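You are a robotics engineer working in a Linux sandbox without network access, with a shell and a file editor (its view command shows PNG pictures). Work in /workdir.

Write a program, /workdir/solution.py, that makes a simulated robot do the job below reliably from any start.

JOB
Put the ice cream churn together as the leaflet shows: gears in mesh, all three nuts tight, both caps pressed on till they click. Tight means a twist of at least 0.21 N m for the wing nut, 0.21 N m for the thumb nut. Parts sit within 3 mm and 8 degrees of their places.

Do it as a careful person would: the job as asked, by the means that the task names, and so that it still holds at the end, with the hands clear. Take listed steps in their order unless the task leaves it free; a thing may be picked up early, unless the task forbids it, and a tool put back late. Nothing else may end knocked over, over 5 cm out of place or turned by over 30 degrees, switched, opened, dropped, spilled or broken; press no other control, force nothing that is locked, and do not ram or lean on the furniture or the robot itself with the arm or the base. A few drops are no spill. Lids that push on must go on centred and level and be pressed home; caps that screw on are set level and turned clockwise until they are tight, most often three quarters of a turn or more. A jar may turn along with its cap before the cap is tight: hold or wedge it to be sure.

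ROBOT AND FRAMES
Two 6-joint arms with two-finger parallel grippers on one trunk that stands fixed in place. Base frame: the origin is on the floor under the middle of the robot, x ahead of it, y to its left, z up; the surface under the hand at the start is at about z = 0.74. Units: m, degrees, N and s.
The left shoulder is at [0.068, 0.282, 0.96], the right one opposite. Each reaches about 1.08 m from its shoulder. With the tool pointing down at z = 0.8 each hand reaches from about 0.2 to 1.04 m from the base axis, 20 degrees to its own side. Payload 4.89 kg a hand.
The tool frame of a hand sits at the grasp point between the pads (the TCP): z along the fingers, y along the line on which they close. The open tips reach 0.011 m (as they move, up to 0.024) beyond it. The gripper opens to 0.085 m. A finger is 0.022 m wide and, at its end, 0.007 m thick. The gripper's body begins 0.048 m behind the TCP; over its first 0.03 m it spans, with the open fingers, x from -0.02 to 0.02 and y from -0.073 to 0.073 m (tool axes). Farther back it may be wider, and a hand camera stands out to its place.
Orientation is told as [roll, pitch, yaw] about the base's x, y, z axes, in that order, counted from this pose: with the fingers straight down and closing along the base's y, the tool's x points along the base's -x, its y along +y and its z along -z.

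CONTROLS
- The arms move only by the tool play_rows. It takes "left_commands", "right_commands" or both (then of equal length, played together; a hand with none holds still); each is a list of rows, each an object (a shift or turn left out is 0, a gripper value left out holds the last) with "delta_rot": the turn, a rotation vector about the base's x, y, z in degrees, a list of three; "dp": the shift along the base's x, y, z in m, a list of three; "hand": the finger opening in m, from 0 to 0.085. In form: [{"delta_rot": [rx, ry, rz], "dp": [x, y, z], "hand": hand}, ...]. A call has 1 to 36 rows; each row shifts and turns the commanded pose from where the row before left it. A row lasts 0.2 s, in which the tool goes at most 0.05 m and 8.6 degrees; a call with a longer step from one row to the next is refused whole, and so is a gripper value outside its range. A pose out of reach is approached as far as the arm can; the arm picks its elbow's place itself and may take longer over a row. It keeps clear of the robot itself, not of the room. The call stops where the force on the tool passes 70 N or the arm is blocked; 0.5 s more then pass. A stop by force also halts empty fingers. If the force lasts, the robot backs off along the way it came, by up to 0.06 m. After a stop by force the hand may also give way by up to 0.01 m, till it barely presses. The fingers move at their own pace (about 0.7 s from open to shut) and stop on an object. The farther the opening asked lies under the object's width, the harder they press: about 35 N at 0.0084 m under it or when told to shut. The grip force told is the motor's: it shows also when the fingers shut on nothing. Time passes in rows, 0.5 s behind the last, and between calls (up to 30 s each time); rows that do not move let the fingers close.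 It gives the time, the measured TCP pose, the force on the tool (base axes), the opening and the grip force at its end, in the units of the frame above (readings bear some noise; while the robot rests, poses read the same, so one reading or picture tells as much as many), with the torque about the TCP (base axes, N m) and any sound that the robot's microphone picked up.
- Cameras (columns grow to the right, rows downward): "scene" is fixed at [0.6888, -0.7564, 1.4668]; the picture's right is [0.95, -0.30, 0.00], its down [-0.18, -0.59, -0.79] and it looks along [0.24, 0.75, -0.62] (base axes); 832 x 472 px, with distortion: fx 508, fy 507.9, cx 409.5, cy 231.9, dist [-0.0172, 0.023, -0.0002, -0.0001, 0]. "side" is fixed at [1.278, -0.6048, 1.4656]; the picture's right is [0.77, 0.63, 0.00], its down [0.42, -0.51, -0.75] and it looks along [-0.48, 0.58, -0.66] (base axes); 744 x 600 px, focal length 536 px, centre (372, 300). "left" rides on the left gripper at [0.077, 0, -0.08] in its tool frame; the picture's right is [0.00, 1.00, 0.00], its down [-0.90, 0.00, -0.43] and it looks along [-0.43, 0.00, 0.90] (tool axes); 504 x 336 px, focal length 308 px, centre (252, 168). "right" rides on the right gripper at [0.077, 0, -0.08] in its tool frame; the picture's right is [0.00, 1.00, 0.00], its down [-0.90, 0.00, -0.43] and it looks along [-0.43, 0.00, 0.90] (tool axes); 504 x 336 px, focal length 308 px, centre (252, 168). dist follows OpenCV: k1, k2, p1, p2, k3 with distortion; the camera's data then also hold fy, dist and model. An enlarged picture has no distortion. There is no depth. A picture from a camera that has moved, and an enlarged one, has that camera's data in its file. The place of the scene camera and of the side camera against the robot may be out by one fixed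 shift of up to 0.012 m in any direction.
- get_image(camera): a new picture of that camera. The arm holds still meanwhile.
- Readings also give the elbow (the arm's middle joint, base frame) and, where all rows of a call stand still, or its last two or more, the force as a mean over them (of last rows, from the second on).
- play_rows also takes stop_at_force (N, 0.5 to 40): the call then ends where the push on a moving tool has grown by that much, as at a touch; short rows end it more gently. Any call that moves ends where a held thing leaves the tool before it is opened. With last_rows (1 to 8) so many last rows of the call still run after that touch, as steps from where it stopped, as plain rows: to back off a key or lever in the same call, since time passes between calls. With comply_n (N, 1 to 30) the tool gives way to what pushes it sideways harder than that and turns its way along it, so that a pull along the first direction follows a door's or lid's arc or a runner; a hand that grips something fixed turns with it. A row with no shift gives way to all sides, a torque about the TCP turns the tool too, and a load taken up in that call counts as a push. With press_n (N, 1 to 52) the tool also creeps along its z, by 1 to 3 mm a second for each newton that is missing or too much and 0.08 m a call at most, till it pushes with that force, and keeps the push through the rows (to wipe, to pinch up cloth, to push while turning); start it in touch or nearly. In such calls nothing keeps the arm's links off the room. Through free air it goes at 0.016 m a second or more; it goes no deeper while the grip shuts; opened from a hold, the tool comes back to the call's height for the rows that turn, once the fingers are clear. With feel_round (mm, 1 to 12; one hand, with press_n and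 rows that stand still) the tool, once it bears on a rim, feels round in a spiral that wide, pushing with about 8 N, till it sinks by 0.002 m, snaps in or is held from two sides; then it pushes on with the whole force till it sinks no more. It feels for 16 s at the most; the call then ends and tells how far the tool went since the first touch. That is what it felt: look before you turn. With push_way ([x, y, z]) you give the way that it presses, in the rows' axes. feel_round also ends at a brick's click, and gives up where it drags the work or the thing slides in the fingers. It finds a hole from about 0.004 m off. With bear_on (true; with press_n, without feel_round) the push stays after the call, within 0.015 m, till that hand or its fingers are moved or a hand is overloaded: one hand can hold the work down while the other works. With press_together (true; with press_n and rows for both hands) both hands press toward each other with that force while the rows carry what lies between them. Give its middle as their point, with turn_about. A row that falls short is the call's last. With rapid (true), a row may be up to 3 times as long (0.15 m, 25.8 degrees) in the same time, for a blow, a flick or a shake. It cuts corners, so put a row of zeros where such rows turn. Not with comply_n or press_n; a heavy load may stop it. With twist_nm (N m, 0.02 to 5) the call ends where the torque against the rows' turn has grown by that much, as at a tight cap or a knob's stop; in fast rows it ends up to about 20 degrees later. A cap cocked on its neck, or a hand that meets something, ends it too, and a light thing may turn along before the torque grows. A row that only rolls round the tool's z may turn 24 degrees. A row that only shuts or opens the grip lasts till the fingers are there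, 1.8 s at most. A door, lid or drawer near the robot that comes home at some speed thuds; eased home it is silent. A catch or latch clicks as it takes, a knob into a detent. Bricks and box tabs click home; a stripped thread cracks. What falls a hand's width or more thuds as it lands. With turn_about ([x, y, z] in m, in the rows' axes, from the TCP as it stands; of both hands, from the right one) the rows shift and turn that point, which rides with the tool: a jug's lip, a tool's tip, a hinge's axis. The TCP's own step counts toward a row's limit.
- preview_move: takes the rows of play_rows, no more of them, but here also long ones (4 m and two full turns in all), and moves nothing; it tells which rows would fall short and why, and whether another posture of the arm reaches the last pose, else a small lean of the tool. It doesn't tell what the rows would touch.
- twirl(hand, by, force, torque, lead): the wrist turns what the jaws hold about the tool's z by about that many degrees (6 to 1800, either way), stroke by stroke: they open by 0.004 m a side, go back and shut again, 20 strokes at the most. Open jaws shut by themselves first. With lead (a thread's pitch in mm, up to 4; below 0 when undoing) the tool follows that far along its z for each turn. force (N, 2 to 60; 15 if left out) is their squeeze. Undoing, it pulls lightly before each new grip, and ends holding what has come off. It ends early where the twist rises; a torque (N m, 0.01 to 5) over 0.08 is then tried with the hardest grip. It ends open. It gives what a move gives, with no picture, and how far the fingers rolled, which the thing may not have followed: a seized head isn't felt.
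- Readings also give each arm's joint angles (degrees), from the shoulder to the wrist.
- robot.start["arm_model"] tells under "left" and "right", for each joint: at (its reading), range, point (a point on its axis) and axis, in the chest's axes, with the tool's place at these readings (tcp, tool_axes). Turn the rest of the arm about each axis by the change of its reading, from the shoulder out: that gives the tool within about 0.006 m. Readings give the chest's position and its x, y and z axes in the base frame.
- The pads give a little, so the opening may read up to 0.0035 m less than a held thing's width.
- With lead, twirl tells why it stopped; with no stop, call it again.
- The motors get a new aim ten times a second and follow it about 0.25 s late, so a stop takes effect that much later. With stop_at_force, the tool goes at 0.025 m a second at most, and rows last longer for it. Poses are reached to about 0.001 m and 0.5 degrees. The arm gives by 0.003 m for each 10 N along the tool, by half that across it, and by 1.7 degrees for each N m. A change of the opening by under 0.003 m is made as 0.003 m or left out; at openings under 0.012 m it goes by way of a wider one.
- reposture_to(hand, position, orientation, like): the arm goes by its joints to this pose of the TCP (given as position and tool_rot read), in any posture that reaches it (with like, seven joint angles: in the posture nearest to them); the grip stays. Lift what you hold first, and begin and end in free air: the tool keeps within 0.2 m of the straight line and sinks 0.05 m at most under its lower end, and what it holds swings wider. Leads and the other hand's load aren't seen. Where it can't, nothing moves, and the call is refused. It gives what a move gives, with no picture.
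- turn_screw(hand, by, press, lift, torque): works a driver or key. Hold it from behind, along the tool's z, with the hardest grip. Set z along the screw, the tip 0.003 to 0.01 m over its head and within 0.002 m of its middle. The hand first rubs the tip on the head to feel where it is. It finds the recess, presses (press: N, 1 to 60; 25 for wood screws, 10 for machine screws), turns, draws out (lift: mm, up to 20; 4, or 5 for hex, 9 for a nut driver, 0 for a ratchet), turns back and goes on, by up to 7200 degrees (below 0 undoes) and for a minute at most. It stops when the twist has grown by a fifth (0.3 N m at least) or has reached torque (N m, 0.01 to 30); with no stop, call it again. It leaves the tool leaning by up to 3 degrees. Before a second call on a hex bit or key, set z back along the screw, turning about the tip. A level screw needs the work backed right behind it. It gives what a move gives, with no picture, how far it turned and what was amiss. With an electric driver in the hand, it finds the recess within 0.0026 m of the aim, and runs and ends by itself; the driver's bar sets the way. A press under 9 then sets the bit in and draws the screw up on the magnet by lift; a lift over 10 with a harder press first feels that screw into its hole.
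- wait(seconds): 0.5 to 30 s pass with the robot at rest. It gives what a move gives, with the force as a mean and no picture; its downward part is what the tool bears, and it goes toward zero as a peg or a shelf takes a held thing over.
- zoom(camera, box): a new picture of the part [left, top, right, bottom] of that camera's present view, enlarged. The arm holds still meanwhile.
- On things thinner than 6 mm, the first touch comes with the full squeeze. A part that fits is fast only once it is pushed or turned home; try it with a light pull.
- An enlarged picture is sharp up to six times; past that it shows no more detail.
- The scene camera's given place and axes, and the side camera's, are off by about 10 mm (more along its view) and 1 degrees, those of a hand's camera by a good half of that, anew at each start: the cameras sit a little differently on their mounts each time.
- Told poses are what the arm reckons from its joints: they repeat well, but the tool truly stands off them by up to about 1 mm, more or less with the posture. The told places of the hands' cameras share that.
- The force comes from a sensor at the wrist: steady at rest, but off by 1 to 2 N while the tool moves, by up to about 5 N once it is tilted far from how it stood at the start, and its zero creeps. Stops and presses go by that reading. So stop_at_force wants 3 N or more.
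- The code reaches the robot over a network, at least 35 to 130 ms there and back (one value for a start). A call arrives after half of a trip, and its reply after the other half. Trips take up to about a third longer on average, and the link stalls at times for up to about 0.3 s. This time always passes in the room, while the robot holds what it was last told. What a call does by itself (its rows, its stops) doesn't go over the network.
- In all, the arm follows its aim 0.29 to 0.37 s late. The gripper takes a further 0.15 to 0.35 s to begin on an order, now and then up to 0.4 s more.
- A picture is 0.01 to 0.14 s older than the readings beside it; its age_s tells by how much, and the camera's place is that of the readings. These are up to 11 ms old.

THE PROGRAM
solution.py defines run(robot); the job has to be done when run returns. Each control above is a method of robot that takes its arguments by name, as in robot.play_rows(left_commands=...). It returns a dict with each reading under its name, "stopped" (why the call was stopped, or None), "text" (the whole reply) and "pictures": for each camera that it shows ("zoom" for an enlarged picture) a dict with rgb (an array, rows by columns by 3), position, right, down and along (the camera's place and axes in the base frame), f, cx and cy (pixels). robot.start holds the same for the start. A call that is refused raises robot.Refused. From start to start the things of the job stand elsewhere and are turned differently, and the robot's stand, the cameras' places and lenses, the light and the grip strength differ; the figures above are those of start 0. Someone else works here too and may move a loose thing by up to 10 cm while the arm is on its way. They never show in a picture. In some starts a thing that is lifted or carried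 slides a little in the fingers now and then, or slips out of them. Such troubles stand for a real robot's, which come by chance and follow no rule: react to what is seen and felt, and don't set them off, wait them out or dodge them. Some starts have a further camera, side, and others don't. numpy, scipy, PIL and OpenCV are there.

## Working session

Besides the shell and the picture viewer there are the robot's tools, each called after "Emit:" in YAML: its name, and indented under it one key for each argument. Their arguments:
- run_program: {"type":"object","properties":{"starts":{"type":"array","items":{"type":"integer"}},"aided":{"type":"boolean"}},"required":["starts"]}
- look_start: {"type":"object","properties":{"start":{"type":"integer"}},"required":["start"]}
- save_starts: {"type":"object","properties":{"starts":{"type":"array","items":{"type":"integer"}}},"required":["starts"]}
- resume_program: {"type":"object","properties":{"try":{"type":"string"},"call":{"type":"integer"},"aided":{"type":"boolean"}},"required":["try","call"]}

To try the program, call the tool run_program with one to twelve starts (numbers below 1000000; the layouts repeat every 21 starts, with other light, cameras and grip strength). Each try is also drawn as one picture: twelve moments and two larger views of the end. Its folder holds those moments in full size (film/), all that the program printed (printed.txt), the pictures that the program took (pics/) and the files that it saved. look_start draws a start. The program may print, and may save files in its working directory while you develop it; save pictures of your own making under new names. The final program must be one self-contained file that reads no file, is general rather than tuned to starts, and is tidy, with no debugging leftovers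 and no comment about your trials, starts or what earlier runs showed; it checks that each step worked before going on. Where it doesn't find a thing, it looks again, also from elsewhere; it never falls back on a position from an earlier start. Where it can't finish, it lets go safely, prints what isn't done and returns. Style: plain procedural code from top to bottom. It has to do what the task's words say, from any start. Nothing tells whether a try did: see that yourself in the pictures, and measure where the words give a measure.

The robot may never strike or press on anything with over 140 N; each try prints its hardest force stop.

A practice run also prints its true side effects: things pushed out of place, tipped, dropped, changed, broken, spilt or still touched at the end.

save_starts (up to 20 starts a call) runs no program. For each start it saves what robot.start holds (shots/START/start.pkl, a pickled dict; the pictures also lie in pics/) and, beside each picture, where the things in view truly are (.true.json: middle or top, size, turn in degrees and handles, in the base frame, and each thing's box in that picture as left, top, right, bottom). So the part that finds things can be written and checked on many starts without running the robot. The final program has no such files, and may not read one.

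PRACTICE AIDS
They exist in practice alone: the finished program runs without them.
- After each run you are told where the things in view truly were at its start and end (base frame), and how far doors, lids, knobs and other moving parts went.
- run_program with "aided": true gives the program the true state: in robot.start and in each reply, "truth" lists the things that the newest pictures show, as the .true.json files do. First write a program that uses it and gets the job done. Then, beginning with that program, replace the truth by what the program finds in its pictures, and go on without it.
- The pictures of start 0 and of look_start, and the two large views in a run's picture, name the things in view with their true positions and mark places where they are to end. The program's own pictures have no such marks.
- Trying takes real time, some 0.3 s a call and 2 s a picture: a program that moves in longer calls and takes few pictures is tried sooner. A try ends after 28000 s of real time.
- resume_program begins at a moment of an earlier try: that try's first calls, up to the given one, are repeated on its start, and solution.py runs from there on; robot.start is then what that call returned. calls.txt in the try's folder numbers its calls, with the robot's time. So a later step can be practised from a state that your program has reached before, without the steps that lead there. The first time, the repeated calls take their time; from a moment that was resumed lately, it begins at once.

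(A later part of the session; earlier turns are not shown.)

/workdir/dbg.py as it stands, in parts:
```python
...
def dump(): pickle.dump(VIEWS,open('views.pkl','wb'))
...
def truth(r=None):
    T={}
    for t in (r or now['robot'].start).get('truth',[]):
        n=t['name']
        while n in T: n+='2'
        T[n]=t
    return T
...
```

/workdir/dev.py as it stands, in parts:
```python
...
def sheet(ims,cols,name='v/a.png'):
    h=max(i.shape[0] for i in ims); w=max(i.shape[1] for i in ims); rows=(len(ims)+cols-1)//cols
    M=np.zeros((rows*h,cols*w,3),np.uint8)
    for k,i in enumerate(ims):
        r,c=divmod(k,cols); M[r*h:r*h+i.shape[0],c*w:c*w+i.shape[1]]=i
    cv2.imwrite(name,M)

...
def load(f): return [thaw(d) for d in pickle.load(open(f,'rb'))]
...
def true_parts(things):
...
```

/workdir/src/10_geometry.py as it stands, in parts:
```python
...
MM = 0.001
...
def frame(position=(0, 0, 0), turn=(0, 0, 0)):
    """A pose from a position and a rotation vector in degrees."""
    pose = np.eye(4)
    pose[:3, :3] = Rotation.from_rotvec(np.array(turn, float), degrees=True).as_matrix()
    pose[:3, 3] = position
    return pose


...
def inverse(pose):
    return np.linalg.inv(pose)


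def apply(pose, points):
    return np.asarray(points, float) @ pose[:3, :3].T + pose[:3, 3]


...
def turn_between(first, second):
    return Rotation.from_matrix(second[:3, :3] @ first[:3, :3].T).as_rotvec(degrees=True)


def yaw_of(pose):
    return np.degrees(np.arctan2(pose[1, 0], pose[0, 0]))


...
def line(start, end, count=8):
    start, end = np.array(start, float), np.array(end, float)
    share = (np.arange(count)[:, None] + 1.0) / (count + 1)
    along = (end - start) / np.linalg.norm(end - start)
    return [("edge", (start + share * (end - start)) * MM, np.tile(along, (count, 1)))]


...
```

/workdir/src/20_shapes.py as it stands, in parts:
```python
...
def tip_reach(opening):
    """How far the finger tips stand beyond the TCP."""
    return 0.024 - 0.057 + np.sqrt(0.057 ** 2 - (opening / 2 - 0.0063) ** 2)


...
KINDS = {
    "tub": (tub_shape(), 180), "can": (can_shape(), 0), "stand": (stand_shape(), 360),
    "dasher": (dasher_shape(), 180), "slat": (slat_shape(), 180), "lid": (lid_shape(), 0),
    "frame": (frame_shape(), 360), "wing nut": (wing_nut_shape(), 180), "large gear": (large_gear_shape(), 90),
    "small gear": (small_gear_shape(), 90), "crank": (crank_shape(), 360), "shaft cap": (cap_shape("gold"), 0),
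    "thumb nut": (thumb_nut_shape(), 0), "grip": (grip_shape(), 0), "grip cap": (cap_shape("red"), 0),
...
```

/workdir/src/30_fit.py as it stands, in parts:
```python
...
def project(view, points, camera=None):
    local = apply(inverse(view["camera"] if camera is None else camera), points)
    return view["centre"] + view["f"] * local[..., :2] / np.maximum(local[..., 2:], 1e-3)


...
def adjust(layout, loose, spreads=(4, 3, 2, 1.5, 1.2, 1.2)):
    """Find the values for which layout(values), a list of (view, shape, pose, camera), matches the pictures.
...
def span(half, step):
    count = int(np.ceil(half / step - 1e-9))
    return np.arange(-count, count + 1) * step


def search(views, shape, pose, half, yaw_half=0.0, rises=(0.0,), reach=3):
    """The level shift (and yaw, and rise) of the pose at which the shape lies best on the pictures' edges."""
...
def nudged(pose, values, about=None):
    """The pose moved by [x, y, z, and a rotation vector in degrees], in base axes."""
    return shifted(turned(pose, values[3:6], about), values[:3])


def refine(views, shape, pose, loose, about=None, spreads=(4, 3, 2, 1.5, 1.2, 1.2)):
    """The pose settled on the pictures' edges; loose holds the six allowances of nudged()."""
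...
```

```bash
cd /workdir && cat src/30_fit.py src/40_motion.py
```

```text
# ---------------------------------------------------------------- fitting shapes to pictures

def project(view, points, camera=None):
    local = apply(inverse(view["camera"] if camera is None else camera), points)
    return view["centre"] + view["f"] * local[..., :2] / np.maximum(local[..., 2:], 1e-3)


def inside(view, pixels):
    margin = view.get("margin", 3)
    height, width = view["image"].shape[:2]
    return ((pixels[..., 0] >= margin) & (pixels[..., 0] < width - 1 - margin)
            & (pixels[..., 1] >= margin) & (pixels[..., 1] < height - 1 - margin))


def sample(image, pixels):
    pixels = pixels.astype(np.float32)
    return cv2.remap(image, pixels[..., 0], pixels[..., 1], cv2.INTER_LINEAR, borderMode=cv2.BORDER_REPLICATE)


def make_view(taken, tool, correction):
    """A picture ready for fitting. The camera's place comes from the tool's reading, its axes from the picture."""
    told = tool @ MOUNT
    told[:3, :3] = Rotation.from_matrix(np.column_stack([taken[k] for k in ("right", "down", "along")])).as_matrix()
    image = np.log(taken["rgb"].astype(np.float32) + 40.0)
    return {"told": told, "camera": told @ correction, "f": taken["f"], "rgb": taken["rgb"],
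            "centre": np.array([taken["cx"], taken["cy"]]) - 0.5,
            "image": cv2.GaussianBlur(image, (0, 0), 0.8), "screens": []}


def visible_edges(view, shape, pose, camera=None):
    """The shape's outline points that the view shows: points (shape's frame), pixels, normals, mask."""
    camera = view["camera"] if camera is None else camera
    eye = apply(inverse(pose), camera[:3, 3])
    points, tangents = outline(shape, eye)
    pixels = project(view, apply(pose, points), camera)
    along = project(view, apply(pose, points + tangents * 1e-4), camera) - pixels
    normals = along[:, ::-1] * (1, -1) / (np.linalg.norm(along, axis=1, keepdims=True) + 1e-12)
    shown = inside(view, pixels) & ~hidden(shape, points, eye)
    for other, place in view["screens"]:
        into = inverse(place)
        shown &= ~hidden(other, apply(into @ pose, points), apply(into, camera[:3, 3]))
    return points, pixels, normals, shown


def nearest_edges(view, pixels, normals, spread):
    """For each point the offset (pixels, along its normal) and strength of the best edge close by."""
    steps = np.arange(-np.ceil(2.5 * spread) - 1, np.ceil(2.5 * spread) + 1.25, 0.5)
    across = pixels[:, None] + steps[None, :, None] * normals[:, None]
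    tangents = normals[:, None, ::-1] * (1, -1)
    profile = sum(sample(view["image"], across + k * tangents) for k in (-1.5, 0, 1.5)) / 3
    slope = np.linalg.norm(profile[:, 2:] - profile[:, :-2], axis=2)
    before, here, after = slope[:, :-2], slope[:, 1:-1], slope[:, 2:]
    merit = np.sqrt(here) * np.exp(-0.5 * (steps[2:-2] / spread) ** 2) * (here >= before) * (here > after)
    best = (np.arange(len(pixels)), merit.argmax(1))
    bend = np.minimum(before[best] - 2 * here[best] + after[best], -1e-6)
    offset = steps[2:-2][best[1]] + 0.5 * np.clip(0.5 * (before[best] - after[best]) / bend, -1, 1)
    return offset, here[best] * (merit[best] > 0)


def adjust(layout, loose, spreads=(4, 3, 2, 1.5, 1.2, 1.2)):
    """Find the values for which layout(values), a list of (view, shape, pose, camera), matches the pictures.

    loose gives how far from zero each value may be expected to lie. Returns the values and
    the share of the outline that found an edge."""
    loose = np.array(loose, float)
    values, support = np.zeros(len(loose)), 0.0
    for spread in spreads:
        aims = []
        for view, shape, pose, camera in layout(values):
            points, pixels, normals, shown = visible_edges(view, shape, pose, camera)
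            offset, strength = nearest_edges(view, pixels, normals, spread)
            aims.append((points[shown], normals[shown], (pixels + offset[:, None] * normals)[shown], strength[shown]))
        strength = np.concatenate([aim[3] for aim in aims])
        if len(strength) < 12:
            return values, 0.0

        def misfit(trial):
            return np.concatenate([((project(view, apply(pose, points), camera) - pixels) * normals).sum(1)
                                   for (view, _, pose, camera), (points, normals, pixels, _) in zip(layout(trial), aims)])

        error = misfit(values)
        slopes = np.column_stack([(misfit(values + step * 1e-3) - error) * 1e3 for step in np.diag(loose)])
        trust, step = strength ** 2 / (strength ** 2 + 0.03 ** 2), np.zeros(len(loose))
        for _ in range(5):
            weight = trust / (1 + ((error + slopes @ step) / (0.5 * spread)) ** 2) / 4
            step = -np.linalg.solve((slopes.T * weight) @ slopes + np.eye(len(loose)),
                                    (slopes.T * weight) @ error + values / loose)
        values = values + step * loose
        support = float(np.mean(trust * (np.abs(error + slopes @ step) < 1.2)))
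    return values, support


def edge_maps(view, reach):
    """How clearly an edge with each of eight normals passes within reach (pixels) of each pixel."""
    maps = view.setdefault("maps", {})
    if reach not in maps:
        across, down = (cv2.Sobel(view["image"], cv2.CV_32F, *order, scale=0.125) for order in ((1, 0), (0, 1)))
        angles = np.arange(8, dtype=np.float32) * np.float32(np.pi / 8)
        slopes = [np.linalg.norm(across * np.cos(a) + down * np.sin(a), axis=2) for a in angles]
        layers = []
        for i in range(8):
            pure = np.maximum(slopes[i] - 1.5 * slopes[(i + 4) % 8], 0)
            clear = pure ** 2 / (pure ** 2 + 0.03 ** 2)
            if reach > 1:
                clear = cv2.dilate(clear, np.ones((2 * (reach // 2) + 1,) * 2, np.uint8))
            layers.append(cv2.GaussianBlur(clear, (0, 0), 0.5 * reach))
        maps[reach] = np.stack(layers)
    return maps[reach]


def scan(view, shape, pose, shifts, reach):
    """For each shift of the pose, the sum of edge evidence along the outline and the number of points in view."""
    points, _, normals, shown = visible_edges(dict(view, margin=-1e4), shape, pose)
    into = inverse(view["camera"])
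    local = (apply(into @ pose, points[shown])[None] + (shifts @ into[:3, :3].T)[:, None]).astype(np.float32)
    pixels = np.rint(view["centre"] + view["f"] * local[..., :2] / np.maximum(local[..., 2:], 1e-3)).astype(np.int32)
    within = inside(view, pixels)
    pixels *= within[..., None]
    layer = np.rint(np.arctan2(normals[shown, 1], normals[shown, 0]) * 8 / np.pi).astype(int) % 8
    return (edge_maps(view, reach)[layer, pixels[..., 1], pixels[..., 0]] * within).sum(1), within.sum(1)


def span(half, step):
    count = int(np.ceil(half / step - 1e-9))
    return np.arange(-count, count + 1) * step


def search(views, shape, pose, half, yaw_half=0.0, rises=(0.0,), reach=3):
    """The level shift (and yaw, and rise) of the pose at which the shape lies best on the pictures' edges."""
    pixel = min(np.linalg.norm(view["camera"][:3, 3] - pose[:3, 3]) / view["f"] for view in views)
    step = max(reach * pixel, half / 20)
    reach = int(round(step / pixel))
    extent = np.linalg.norm(outline(shape, np.ones(3))[0][:, :2], axis=1).max()
    shifts = np.stack(np.meshgrid(span(half, step), span(half, step), rises), -1).reshape(-1, 3)
    best = (-1.0, pose)
    for yaw in span(yaw_half, min(np.degrees(1.2 * step / extent), 6.0)):
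        trial = turned(pose, (0, 0, yaw))
        total, count = np.sum([scan(view, shape, trial, shifts, reach) for view in views], 0)
        score = total / np.maximum(count, 0.8 * count.max() + 1)
        if score.max() > best[0]:
            best = (float(score.max()), shifted(trial, shifts[score.argmax()]))
    return best[1], best[0]


def nudged(pose, values, about=None):
    """The pose moved by [x, y, z, and a rotation vector in degrees], in base axes."""
    return shifted(turned(pose, values[3:6], about), values[:3])


def refine(views, shape, pose, loose, about=None, spreads=(4, 3, 2, 1.5, 1.2, 1.2)):
    """The pose settled on the pictures' edges; loose holds the six allowances of nudged()."""
    free = np.eye(6)[np.array(loose) > 0]

    def layout(values):
        trial = nudged(pose, values @ free, about)
        return [(view, shape, trial, view["camera"]) for view in views]

    values, support = adjust(layout, free @ loose, spreads)
    return nudged(pose, values @ free, about), support


# ---------------------------------------------------------------- the arms

SIDE = {"left": 1.0, "right": -1.0}
OTHER = {"left": "right", "right": "left"}
DOWN = frame(turn=(0, 180, 0))
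MOUNT = frame((0.077, 0, -0.08)) @ frame(turn=(0, -25.4, 0)) @ frame(turn=(0, 0, 90))
ARM_OFFSET, WRIST_LINK, HAND_LENGTH, ARM_LENGTH = 0.134, 0.100, 0.242, 0.817
WRIST_RANGE = 165.0

now = {}


class Trouble(Exception):
    """A step did not work."""


def tool_pose(position, yaw=0.0, tilt=0.0):
    """The tool pointing down at that yaw; tilt > 0 swings the fingers away from the camera's side."""
    return frame(position, (0, 0, yaw)) @ frame(turn=(0, -tilt, 0)) @ DOWN


def arm_heading(hand, pose):
    wrist = pose[:3, 3] - HAND_LENGTH * pose[:3, 2] - now["shoulder"][hand]
    return bearing(wrist) + SIDE[hand] * np.degrees(np.arcsin(min(1.0, ARM_OFFSET / np.hypot(*wrist[:2]))))


def lean_and_yaw(hand, pose):
    """The tool's lean from straight down (a rotation vector) and its yaw on the branch that the wrist has."""
    axis = np.cross(-UP, pose[:3, 2])
    lean = axis / (np.linalg.norm(axis) + 1e-12) * np.degrees(np.arccos(np.clip(-pose[2, 2], -1, 1)))
    facing = arm_heading(hand, pose)
    return lean, facing + wrap(yaw_of(frame(turn=-lean) @ pose @ DOWN) - facing)


def stretch(hand, pose):
    """The distance from shoulder to wrist, and the angle of the last joint, with the tool at the pose."""
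    normal = heading(arm_heading(hand, pose) + 90)
    link = np.cross(pose[:3, 2], normal)
    link /= np.linalg.norm(link)
    wrist = pose[:3, 3] - HAND_LENGTH * pose[:3, 2] - WRIST_LINK * link - now["shoulder"][hand]
    roll = np.degrees(np.arctan2(link @ pose[:3, 1], -link @ pose[:3, 0]))
    return np.linalg.norm(wrist - (wrist @ normal) * normal), roll


def reachable(hand, pose, spare=0.008):
    length, roll = stretch(hand, pose)
    return length < ARM_LENGTH - spare and abs(roll) < WRIST_RANGE


def note(reply):
    """Take over the readings of a reply."""
    for hand in SIDE:
        if hand + "_position" in reply:
            pose = frame(reply[hand + "_position"])
            pose[:3, :3] = Rotation.from_euler("xyz", reply[hand + "_tool_rot"], degrees=True).as_matrix()
            now["tool"][hand] = pose @ DOWN
            now["force"][hand] = np.array(reply[hand + "_contact_force"])
            now["torque"][hand] = np.array(reply[hand + "_ft_torque"])
            now["opening"][hand] = reply[hand + "_opening"]
            now["squeeze"][hand] = reply[hand + "_gripper_force"]
    now["reply"] = reply
    return reply


def between(hand, start, end, step=0.04, angle=8.0):
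    """Evenly spaced poses from start (left out) to end."""
    (lean0, yaw0), (lean1, yaw1) = lean_and_yaw(hand, start), lean_and_yaw(hand, end)
    shift = end[:3, 3] - start[:3, 3]
    count = int(np.ceil(max(1e-6, np.linalg.norm(shift) / step, (np.linalg.norm(lean1 - lean0) + abs(yaw1 - yaw0)) / angle)))
    return [frame(start[:3, 3] + share * shift, lean0 + share * (lean1 - lean0))
            @ frame(turn=(0, 0, yaw0 + share * (yaw1 - yaw0))) @ DOWN for share in np.arange(1, count + 1) / count]


def play(hand, poses, opening=None, **options):
    """Send the tool through the poses, one row each. Returns why it stopped, or None."""
    rows = []
    for pose in poses:
        rows.append({"dp": (pose[:3, 3] - now["aim"][hand][:3, 3]).tolist(),
                     "delta_rot": turn_between(now["aim"][hand], pose).tolist()})
        now["aim"][hand] = pose
    if opening is not None:
        rows[0]["hand"] = float(np.clip(opening, 0, 0.085))
    for first in range(0, len(rows), 36):
        reply = note(now["robot"].play_rows(**{hand + "_commands": rows[first:first + 36]}, **options))
        if reply["stopped"]:
            break
    aim, tool = now["aim"][hand], now["tool"][hand]
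    if (reply["stopped"] or "press_n" in options or np.linalg.norm(aim[:3, 3] - tool[:3, 3]) > 0.003
            or np.linalg.norm(turn_between(aim, tool)) > 1.5):
        now["aim"][hand] = tool
    return reply["stopped"]


def go(hand, *poses, opening=None, step=0.04, angle=8.0, **options):
    """Move in straight lines through the poses."""
    path = [now["aim"][hand]]
    for pose in poses:
        path += between(hand, path[-1], pose, step, angle)
    return play(hand, path[1:], opening, **options)


def trim(hand, pose, within=0.0004, tries=3):
    """In free air, correct the aim until the measured tool is at the pose."""
    for _ in range(tries):
        miss, twist = pose[:3, 3] - now["tool"][hand][:3, 3], turn_between(now["tool"][hand], pose)
        if np.hypot(*miss[:2]) < within and abs(miss[2]) < 2 * within and np.linalg.norm(twist) < 0.35:
            break
        go(hand, nudged(now["aim"][hand], np.concatenate([miss, twist])))
    now["aim"][hand] = pose if np.linalg.norm(pose[:3, 3] - now["tool"][hand][:3, 3]) < 0.002 else now["tool"][hand]


def set_jaws(hand, opening):
    play(hand, [now["aim"][hand]], opening)
    return now["opening"][hand]


def rest(seconds=0.5):
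    note(now["robot"].wait(seconds=seconds))


# ---------------------------------------------------------------- the hand cameras

def camera_at(hand, tool):
    return tool @ MOUNT @ now["correction"][hand]


def picture(hand, points=None, border=0.0):
    """A view from the hand's camera, enlarged around the points (plus a border, in m) if there are any."""
    camera = camera_at(hand, now["tool"][hand])
    if points is None:
        taken = now["robot"].get_image(camera=hand)["pictures"][hand]
    else:
        lens = now["robot"].start["pictures"][hand]
        size = np.array(lens["rgb"].shape[1::-1], float)
        pixels = project({"camera": camera, "f": lens["f"], "centre": np.array([lens["cx"], lens["cy"]])}, points)
        extra = border * lens["f"] / np.linalg.norm(np.mean(points, 0) - camera[:3, 3])
        low, high = np.clip(pixels.min(0) - extra, 0, size), np.clip(pixels.max(0) + extra, 0, size)
        half = size / 2 * np.clip(((high - low) / size).max(), 1 / 6, 1)
        middle = np.clip((low + high) / 2, half, size - half)
        box = [int(round(value)) for value in (*(middle - half), *(middle + half))]
        taken = now["robot"].zoom(camera=hand, box=box)["pictures"]["zoom"]
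    return make_view(taken, now["tool"][hand], now["correction"][hand])


def wake(robot):
    now.clear()
    now.update({key: {} for key in ("tool", "force", "torque", "opening", "squeeze", "shoulder")}, robot=robot)
    note(robot.start)
    now["aim"] = dict(now["tool"])
    now["correction"] = {hand: np.eye(4) for hand in SIDE}
    for hand in SIDE:
        now["shoulder"][hand] = np.array(robot.start["chest position"]) + robot.start["arm_model"][hand]["point"][0]
```

```bash
cd /workdir && cat dbg.py dev.py cal1.py exp.py
```

```text
# ======== development helpers
import pickle, time
np.set_printoptions(suppress=True,linewidth=200,precision=4)
VIEWS=[]
def keep(tag,hand,v,**k):
    d={a:b for a,b in v.items() if a not in ('image','maps')}
    d.update(tag=tag,hand=hand,tool=now['tool'][hand].copy(),opening=now['opening'][hand],tools=dict(now['tool']),openings=dict(now['opening']),**k); VIEWS.append(d); return v
def dump(): pickle.dump(VIEWS,open('views.pkl','wb'))
def extra(r):
    return [l for l in r['text'].split('\n') if not l.startswith(('t:','left_','right_','chest','left joints','right joints'))]
def brief(h,tag=''):
    r=now['reply']; print(tag,h[0],r.get('t'),r[h+'_position'],r[h+'_tool_rot'],'F',r[h+'_contact_force'],'T',r[h+'_ft_torque'],'op',r[h+'_opening'],r[h+'_gripper_force'],r['stopped'] or '',*extra(r))
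def truth(r=None):
    T={}
    for t in (r or now['robot'].start).get('truth',[]):
        n=t['name']
        while n in T: n+='2'
        T[n]=t
    return T
def lookat(h,P,dist,tilt=0,yaw=0,off=0):
    T=tool_pose((0,0,0),yaw,tilt); a=np.radians(25.4-off)
    d=T[:3,:3]@[-np.sin(a),0,np.cos(a)]
    for k in range(30):
        T=tool_pose((0,0,0),yaw,tilt); d=T[:3,:3]@[-np.sin(a),0,np.cos(a)]
        T[:3,3]=np.array(P)-dist*d-T[:3,:3]@[0.077,0,-0.08]
        if reachable(h,T): break
        tilt+=2
    go(h,T)
import glob,pickle,sys,time
for _f in sorted(glob.glob('src/*.py')):
    try: exec(open(_f).read())
    except FileNotFoundError: pass
np.set_printoptions(suppress=True,linewidth=160,precision=3)
def toolpose(d):
    T=np.eye(4); T[:3,:3]=Rotation.from_euler('xyz',d['rot'],degrees=True).as_matrix()@np.diag([-1.,1,-1]); T[:3,3]=d['pos']; return T
def draw(view,items,sc=1,camera=None):
    im=cv2.resize(view['rgb'][:,:,::-1].copy(),None,fx=sc,fy=sc,interpolation=cv2.INTER_CUBIC)
    for shape,pose in items:
        _,px,n,sh=visible_edges(view,shape,pose,camera)
        for p in px[sh]:
            cv2.circle(im,tuple((((p+.5)*sc-.5)*16).astype(int)),14,(255,0,255),-1,cv2.LINE_AA,4)
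    return im
def sheet(ims,cols,name='v/a.png'):
    h=max(i.shape[0] for i in ims); w=max(i.shape[1] for i in ims); rows=(len(ims)+cols-1)//cols
    M=np.zeros((rows*h,cols*w,3),np.uint8)
    for k,i in enumerate(ims):
        r,c=divmod(k,cols); M[r*h:r*h+i.shape[0],c*w:c*w+i.shape[1]]=i
    cv2.imwrite(name,M)

now['shoulder']={'left':np.array([.06,.42,.96]),'right':np.array([.06,-.42,.96])}
def thaw(d):
    v=dict(d); v['image']=cv2.GaussianBlur(np.log(v['rgb'].astype(np.float32)+40),(0,0),0.8); return v
def load(f): return [thaw(d) for d in pickle.load(open(f,'rb'))]
def measure(fn,dims,V,pose,loose=1.0,fixed=(),spreads=(7,5,4,3,2,1.5,1.2,1.2),pl=(.002,.002,.0003,1e-6,1e-6,2)):
    names=[k for k in dims if k not in fixed]; n=len(names)
    L=np.array([loose]*n+list(pl)+[.0002]*(2*len(V)))
    def lay(y):
        d=dict(dims); d.update({k:dims[k]+y[i] for i,k in enumerate(names)})
        sh=fn(**d); P=nudged(pose,y[n:n+6])
        return d,sh,[shifted(P,[y[n+6+2*i],y[n+7+2*i],0]) for i in range(len(V))],P
    y=np.zeros(len(L))
    for sp in spreads:
        d,sh,Ps,_=lay(y); A=[]
        for v,P in zip(V,Ps):
            pts,px,nr,shown=visible_edges(v,sh,P); o,st=nearest_edges(v,px,nr,sp); A.append((shown,nr,px+o[:,None]*nr,st))
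        def mis(y):
            d,sh,Ps,_=lay(y); out=[]
            for v,P,(shown,nr,px,st) in zip(V,Ps,A):
                pts,_=outline(sh,apply(inverse(P),v['camera'][:3,3])); out.append(((project(v,apply(P,pts))-px)*nr).sum(1)[shown])
            return np.concatenate(out)
        st=np.concatenate([a[3][a[0]] for a in A]); e=mis(y); J=np.column_stack([(mis(y+s*1e-3)-e)*1e3 for s in np.diag(L)])
        tr=st**2/(st**2+.03**2); s=np.zeros(len(L))
        for _ in range(5):
            w=tr/(1+((e+J@s)/(.5*sp))**2)/4
            s=-np.linalg.solve((J.T*w)@J+np.eye(len(L)),(J.T*w)@e+y/L)
        y=y+s*L
    d,sh,Ps,P=lay(y)
    print({k:round(float(v),2) for k,v in d.items()},'pose',(P[:3,3]*1e3).round(1),round(yaw_of(P),1),'sup',round(float(np.mean(tr*(abs(e+J@s)<1.2))),2))
    return d,sh,Ps,P
TN={'churn tub':'tub','cream can':'can','scraper slat':'slat','can lid':'lid','gear frame':'frame','crank arm':'crank','crank grip':'grip'}
def true_parts(things):
    out=[]
    for t in things:
        k=TN.get(t['name'],t['name']); c=np.array(t['centre']); P=upright(c[0],c[1],t['foot_top_z'][0],t['yaw'])
        if k=='crank': P=P@frame((-.0305,0,0))
        out.append((k,P))
        if k=='dasher' and c[2]<0.842 and c[1]>0.2: out.append(('stand',P@frame((0,-.029,-.015))))
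    return out
from dev import *
from scipy.optimize import least_squares
D=load('geo1.pkl')
def FR(t=10,L=252,W=40,hx=110,r1=3.5,r0=5.5,px=50,pr=5,top=41): return rectangle(L,W,t,counts=(40,10))+box_solid(L,W,0,t)+ring(r1,t,hx,0,16)+ring(r1,t,-hx,0,16)+ring(r0,t,0,0,24)+wall(pr,t,top,px,0)+round_solid(pr,t,top,px,0)+ring(pr,top,px,0,24)
XS={}
for h in ('left','right'):
    V=[d for d in D if d['tag']=='frame' and d['hand']==h]
    P0=upright(.72,.021,.74,-92); obs=[]
    key=np.array([[110,0,10],[-110,0,10],[0,0,10],[0,20,10],[0,-20,10]])*MM
    for v in V:
        p,s=search([v],FR(),P0,0.016,3,rises=span(.02,.005))
        p,s2=refine([v],FR(),p,[.005,.005,.005,1,1,2]); obs.append(project(v,apply(p,key)))
    def res(x):
        X=frame(x[:3],x[3:6]); P=nudged(P0,[x[6],x[7],0,0,0,x[8]])
        return np.concatenate([(project(v,apply(P,key),v['told']@X)-o).ravel() for v,o in zip(V,obs)])
    x=least_squares(res,np.zeros(9),loss='soft_l1',x_scale=[.001]*3+[.1]*3+[.001,.001,.1]).x
    d0=np.array([10,252,40,110,3.5,5.5,50,5,41.]); f0=[v['f'] for v in V]
    for mode in (0,1,2):
        def layout(y):
            X=frame(x[:3]+y[:3],x[3:6]+y[3:6]); P=nudged(P0,[x[6]+y[6],x[7]+y[7],y[9],0,0,x[8]+y[8]]); sh=FR(*(d0+y[11:]))
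            return [(v,sh,P,v['told']@X@np.diag([1,1,1+y[10],1])) for v in V]
        y,sup=adjust(layout,[.003]*3+[.5]*3+[.003,.003,1,.002,[1e-6,1e-6,.02][mode]]+[1e-4]+[[1e-4,1,1][mode]]*8)
        print(h,mode,'X',(x[:3]+y[:3])*1e3,x[3:6]+y[3:6],'P',layout(y)[0][2][:3,3]*1e3,round(yaw_of(layout(y)[0][2]),2),round(sup,2),'f',round(y[10],4),(d0+y[11:]).round(2))
        R=[]
        for v,sh,P,c in layout(y):
            v['camera']=c; p,s=refine([v],sh,P,[.002,.002,0,0,0,1]); R.append((p-P)[:2,3]*1e3)
        print('   ',np.array(R).T.round(2).tolist())
        if mode==1: XS[h]=frame(x[:3]+y[:3],x[3:6]+y[3:6])
pickle.dump(XS,open('X0.pkl','wb'))
G=[d for d in D if d['tag']=='gripper']; ims=[]
for v in G:
    v['camera']=v['told']@XS['left']; T=v['tools']['right']
    # orthographic resample on the plane through the tool axis, 1 px = 0.5 mm
    a,b=np.meshgrid(np.arange(-125,125,.5),np.arange(270,-40,-.5)); P=T[:3,3]+np.stack([a,a*0,b],-1)*MM
    im=sample(v['rgb'][:,:,::-1].copy(),project(v,P)); im=(255*(im/255.)**0.55).astype('u1')
    for k in range(-120,121,20): cv2.line(im,((k+125)*2,0),((k+125)*2,619),(0,200,255) if k else (0,0,255),1)
    for k in range(-40,270,20): cv2.line(im,(0,(270-k)*2),(499,(270-k)*2),(0,200,255) if k else (0,0,255),1); cv2.putText(im,str(k),(0,(270-k)*2),0,.4,(255,0,0))
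    ims.append(im)
sheet(ims,4)
def run(robot):
    wake(robot); T=truth()
    f=np.array(T['gear frame']['centre']); f[2]=0.75
    F=upright(f[0],f[1],.74,T['gear frame']['yaw']); ends=apply(F,[[.126,0,.01],[-.126,0,.01]])
    for h,s in (('left',1),('right',-1)):
        go(h,tool_pose([0.6,0.33*s,1.08]))
    for h,s in (('left',1),('right',-1)):
        m=f+[-0.03,0.02*s,0]; fc=arm_heading(h,tool_pose([m[0],m[1],.97]))
        for k,(dx,dy,z,yaw,tilt) in enumerate([(0,0,.96,-135,0),(0,0,.96,135,0),(0,0,.96,45,0),(0,0,.96,-45,0),(-.02,-.09,.96,0,0),(-.02,.09,.96,0,0),(-.12,0,.96,0,20),(0,0,1.06,0,-10)]):
            P=tool_pose([m[0]+dx,m[1]+dy,z],(fc+yaw) if yaw else 0,tilt)
            if not reachable(h,P): print('unreach',k); continue
            go(h,P); keep('frame',h,picture(h,ends,0.035))
        go(h,tool_pose([0.66,0.02*s,1.0]),opening=0.04)
        keep('fing',h,picture(h,apply(now['tool'][h],[[.011,.03,.024],[.011,-.03,-.012]]),0.012))
        set_jaws(h,0.085)
        for x,y in ((.66,.02),(.78,.16),(.66,.22),(.66,.42),(.8,.40)):
            go(h,tool_pose([x,y*s,1.0])); keep('survey',h,picture(h))
        go(h,tool_pose([0.55,0.4*s,1.08]))
    pickle.dump(robot.start['truth'],open('truth.pkl','wb'))
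    dump()
```

```bash
cd /workdir && cat > t1.py <<'E'
from dev import *
ims=[]
for s in (3,):
    D=load(f'runs/010_start{s}/views.pkl')
    ims+=[d['rgb'][:,:,::-1] for d in D if d['tag']=='survey']
    print([ (d['hand'],d['tag']) for d in D])
sheet(ims,4)
E
python3 t1.py; nproc; free -g; ls runs shots/3 shots/3/pics
```

```text
[('left', 'frame'), ('left', 'frame'), ('left', 'frame'), ('left', 'frame'), ('left', 'frame'), ('left', 'frame'), ('left', 'frame'), ('left', 'frame'), ('left', 'fing'), ('left', 'survey'), ('left', 'survey'), ('left', 'survey'), ('left', 'survey'), ('left', 'survey'), ('right', 'frame'), ('right', 'frame'), ('right', 'frame'), ('right', 'frame'), ('right', 'frame'), ('right', 'frame'), ('right', 'frame'), ('right', 'frame'), ('right', 'fing'), ('right', 'survey'), ('right', 'survey'), ('right', 'survey'), ('right', 'survey'), ('right', 'survey')]
2
               total        used        free      shared  buff/cache   available
Mem:               3           0           3           0           0           3
Swap:              0           0           0
runs:
002_start0
003_start0
004_start0
005_start0
007_start0
008_start0
009_start0
010_start10
010_start14
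010_start15
010_start17
010_start3
010_start4
010_start5
010_start7

shots/3:
pics
start.pkl

shots/3/pics:
000_left.json
000_left.png
000_left.true.json
000_right.json
000_right.png
000_right.true.json
000_scene.json
000_scene.png
000_scene.true.json
000_side.json
000_side.png
000_side.true.json
```

View /workdir/v/a.png

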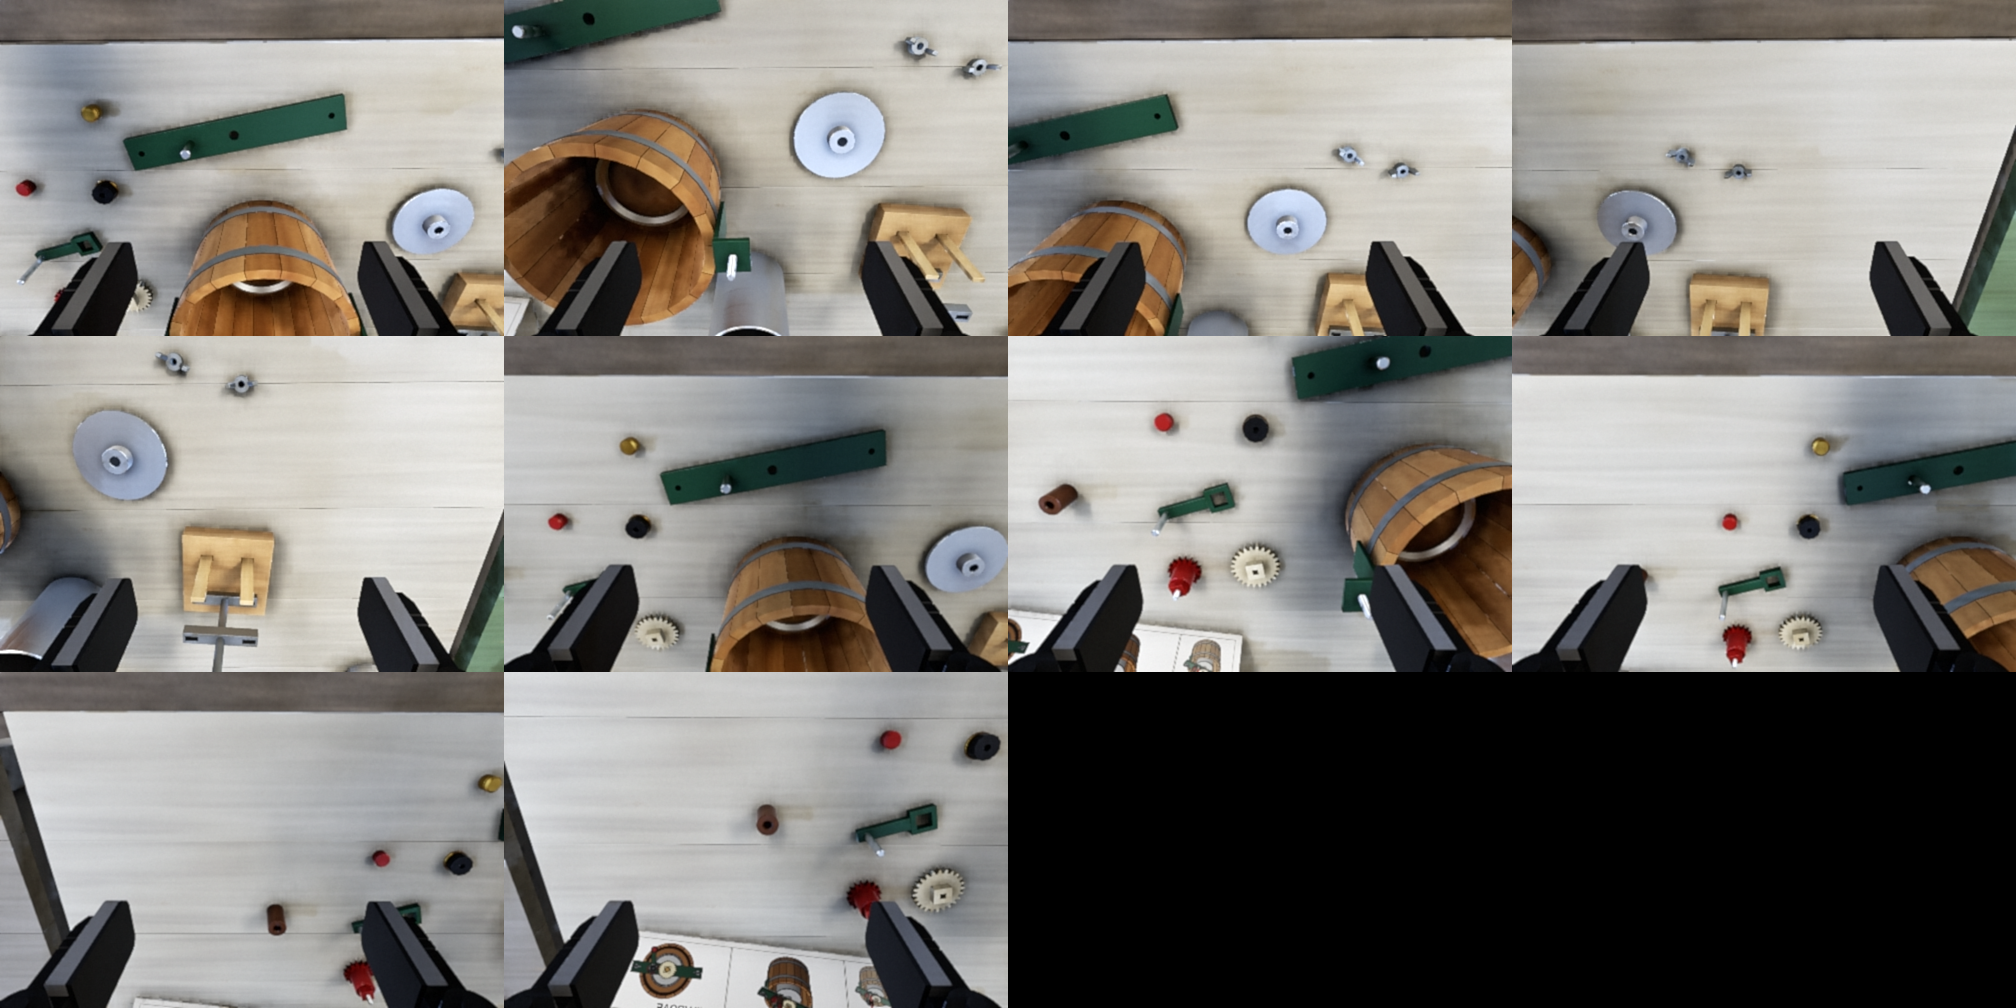

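```bash
cd /workdir && cat > t1.py <<'E'
from dev import *
ims=[]
for s in (4,5,7,10,14,15,17):
    D=[d for d in load(f'runs/010_start{s}/views.pkl') if d['tag']=='survey']
    ims+=[cv2.resize(D[k]['rgb'][:,:,::-1],None,fx=.75,fy=.75,interpolation=cv2.INTER_AREA) for k in (1,6)]
sheet(ims,4)
E
python3 t1.py; cat col.py | head -30
```

```text
from dev import *
D=load('geo1.pkl'); XS=pickle.load(open('X0.pkl','rb'))
for d in D: d['camera']=d['told']@XS[d['hand']]
def pads(half,tip,th,wd): 
    o=[]
    for s in (1,-1): o+=line((wd,s*(half+th),tip-37),(wd,s*(half+th),tip-3),10)+line((-wd,s*half,tip-35),(-wd,s*half,tip-3),10)+line((wd-1,s*half,tip),(wd-1,s*(half+th),tip),5)+line((-wd+3,s*half,tip),(wd-3,s*half,tip),8)
    return o
for v in D:
    if v['tag']=='fing' and 0.01<v['opening']<0.07:
        w=v['opening']; print(v['hand'],w,round(tip_reach(w)*1e3,1),end=' ')
        d,sh,Ps,P=measure(pads,dict(half=w*500,tip=tip_reach(w)*1e3,th=7,wd=11),[v],v['tool'],fixed=('wd','tip'),pl=(1e-6,.002,.002,1e-6,1e-6,1e-6)); print('     ',(inverse(v['tool'])@Ps[0])[:3,3]*1e3)
```

View /workdir/v/a.png

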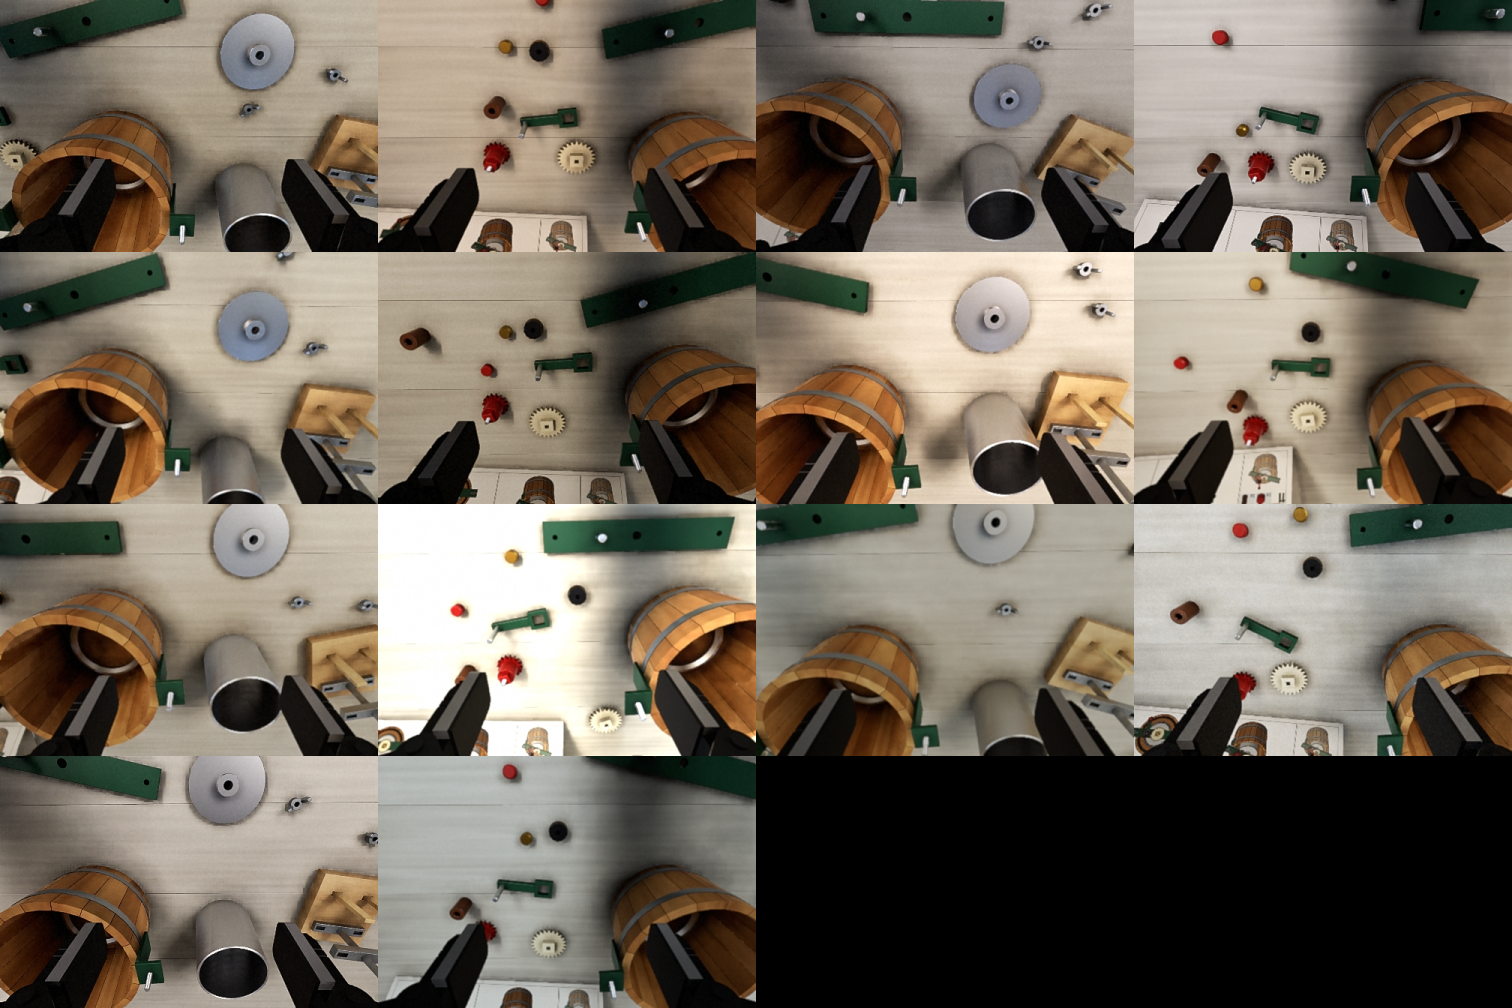

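```bash
cd /workdir && cat > t2.py <<'E'
from dev import *
from scipy.optimize import least_squares
def solve_mount(views,guess):
    shape=KINDS['frame'][0]
    marks=np.array([[110,0,10],[-110,0,10],[0,0,10],[0,20,10],[0,-20,10]])*MM
    seen=[]
    for v in views:
        p,s=search([v],shape,guess,0.025,4,rises=span(.02,.007))
        p,s2=refine([v],shape,p,[.005,.005,.005,1,1,2]); seen.append(project(v,apply(p,marks)))
    def res(x):
        X=frame(x[:3],x[3:6]); P=nudged(guess,[x[6],x[7],0,0,0,x[8]])
        return np.concatenate([(project(v,apply(P,marks),v['told']@X)-o).ravel() for v,o in zip(views,seen)])
    x=least_squares(res,np.zeros(9),loss='soft_l1',x_scale=[.001]*3+[.1]*3+[.001,.001,.1]).x
    def layout(y):
        X=frame(x[:3]+y[:3],x[3:6]+y[3:6]); P=nudged(guess,[x[6]+y[6],x[7]+y[7],y[9],0,0,x[8]+y[8]])
        return [(v,shape,P,v['told']@X) for v in views]
    y,sup=adjust(layout,[.003]*3+[.5]*3+[.003,.003,1,.002])
    return frame(x[:3]+y[:3],x[3:6]+y[3:6]),layout(y)[0][2],sup
def pads(half,tip,th=7,wd=11): 
    o=[]
    for s in (1,-1): o+=line((wd,s*(half+th),tip-37),(wd,s*(half+th),tip-3),10)+line((-wd,s*half,tip-35),(-wd,s*half,tip-3),10)+line((wd-1,s*half,tip),(wd-1,s*(half+th),tip),5)+line((-wd+3,s*half,tip),(wd-3,s*half,tip),8)
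    return o
XS={}
for s in (3,4,5,7,10,14,15,17):
    D=load(f'runs/010_start{s}/views.pkl'); T=dict(true_parts(pickle.load(open(f'runs/010_start{s}/truth.pkl','rb'))))
    for h in ('left','right'):
        V=[d for d in D if d['tag']=='frame' and d['hand']==h]; t=time.time()
        X,P,sup=solve_mount(V,T['frame']); XS[s,h]=X
        R=[]
        for v in V:
            v['camera']=v['told']@X; p,_=refine([v],KINDS['frame'][0],P,[.002,.002,0,0,0,1]); R.append((p-P)[:2,3]*1e3)
        v=[d for d in D if d['tag']=='fing' and d['hand']==h][0]; v['camera']=v['told']@X; w=v['opening']
        p,s2=refine([v],pads(w*500,tip_reach(w)*1e3),v['tool'],[.003,.003,.003,0,0,0],spreads=(8,6,4,3,2,1.5))
        print(s,h[0],len(V),'X',(X[:3,3]*1e3).round(1),turn_between(np.eye(4),X).round(2),'P',((P-T['frame'])[:3,3]*1e3).round(1),round(yaw_of(P)-yaw_of(T['frame']),2),'sup',round(sup,2),'rms',np.std(R).round(2),'pads',((inverse(v['tool'])@p)[:3,3]*1e3).round(2),round(s2,2),round(time.time()-t,1))
pickle.dump(XS,open('XS.pkl','wb'))
E
python3 t2.py
```

```text
3 l 8 X [ 2.2 -4.9 -0.1] [-0.05 -0.07  0.17] P [-1.  -0.1 -2. ] 0.54 sup 0.87 rms 0.19 pads [-0.65  0.3   0.75] 0.8 3.3
3 r 8 X [1.4 1.2 1.2] [ 0.34  0.02 -0.12] P [ 0.2 -0.8 -0. ] 0.34 sup 0.85 rms 0.17 pads [ 0.1   0.23 -1.38] 0.69 3.8
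4 l 8 X [-5.5  5.8 -2.4] [-0.01 -0.   -0.13] P [-0.7 -0.8  0.6] 0.05 sup 0.91 rms 0.18 pads [ 0.21 -0.52 -0.54] 0.85 3.4
4 r 8 X [ 1.7  2.2 -2.3] [ 0.13  0.34 -0.01] P [-0.5 -0.7  0.1] -0.11 sup 0.88 rms 0.14 pads [-0.   -0.59 -1.56] 0.73 4.0
5 l 8 X [-9.5  1.5 -5.7] [-0.42  0.1  -0.44] P [-0.1 -0.6  0.5] -0.46 sup 0.88 rms 0.25 pads [-0.61 -0.18 -1.02] 0.78 3.8
5 r 8 X [0.4 0.3 2.9] [-0.53  0.32  0.1 ] P [ 0.  -0.5  0.3] -0.3 sup 0.86 rms 0.4 pads [-0.64 -0.92 -1.62] 0.77 3.3
7 l 8 X [ -7.8  -4.2 -10.5] [-0.26 -0.16 -0.45] P [-0.2 -0.2  0.8] 0.08 sup 0.9 rms 0.08 pads [ 0.18  0.19 -1.41] 0.83 3.4
7 r 8 X [ 4.2 -0.4 -5.1] [-0.29  0.13  0.35] P [-0.4  0.1 -1.3] -0.04 sup 0.89 rms 0.08 pads [-0.25  0.13  0.81] 0.83 3.6
10 l 8 X [-1.1 -1.   5.5] [ 0.25 -0.08  0.01] P [ 0.5 -0.1  1.1] 0.09 sup 0.88 rms 0.21 pads [-1.12  0.49 -1.43] 0.86 3.7
10 r 8 X [ 2.   2.4 -1.4] [-0.04  0.79  0.79] P [ 0.  -0.  -1.3] 0.02 sup 0.86 rms 0.17 pads [-0.63  0.11 -0.42] 0.73 3.3
14 l 8 X [-4.6 -0.6 -5.5] [-0.19 -0.06  0.29] P [ 0.4 -0.   0.3] -0.33 sup 0.89 rms 0.08 pads [-0.23  0.49 -1.72] 0.72 3.2
14 r 8 X [-2.9  2.4 -3. ] [0.09 0.28 0.62] P [ 0.6  0.2 -0.2] -0.31 sup 0.86 rms 0.15 pads [-0.35  0.29 -0.29] 0.75 3.6
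15 l 8 X [ 0.9 -4.8  6.4] [-0.44 -0.38  0.7 ] P [-0.7 -0.8 -0.4] -0.21 sup 0.82 rms 0.4 pads [-0.04 -0.21 -1.43] 0.78 3.3
15 r 8 X [-2.7  1.4  1.4] [ 0.72  0.09 -0.02] P [-0.4 -0.4 -0.4] -0.19 sup 0.9 rms 0.18 pads [ 0.24 -0.54 -1.6 ] 0.72 3.6
17 l 8 X [ 0.9  4.4 -2. ] [ 0.23 -0.62  0.27] P [ 0.4 -0.7  0.4] -0.49 sup 0.93 rms 0.13 pads [-1.81 -0.21 -0.85] 0.85 3.7
17 r 8 X [-0.   1.  -7.8] [-0.16 -0.11  0.26] P [ 0.4 -1.6 -0.1] -0.54 sup 0.88 rms 0.09 pads [-0.2  -0.44 -1.32] 0.76 3.3
```

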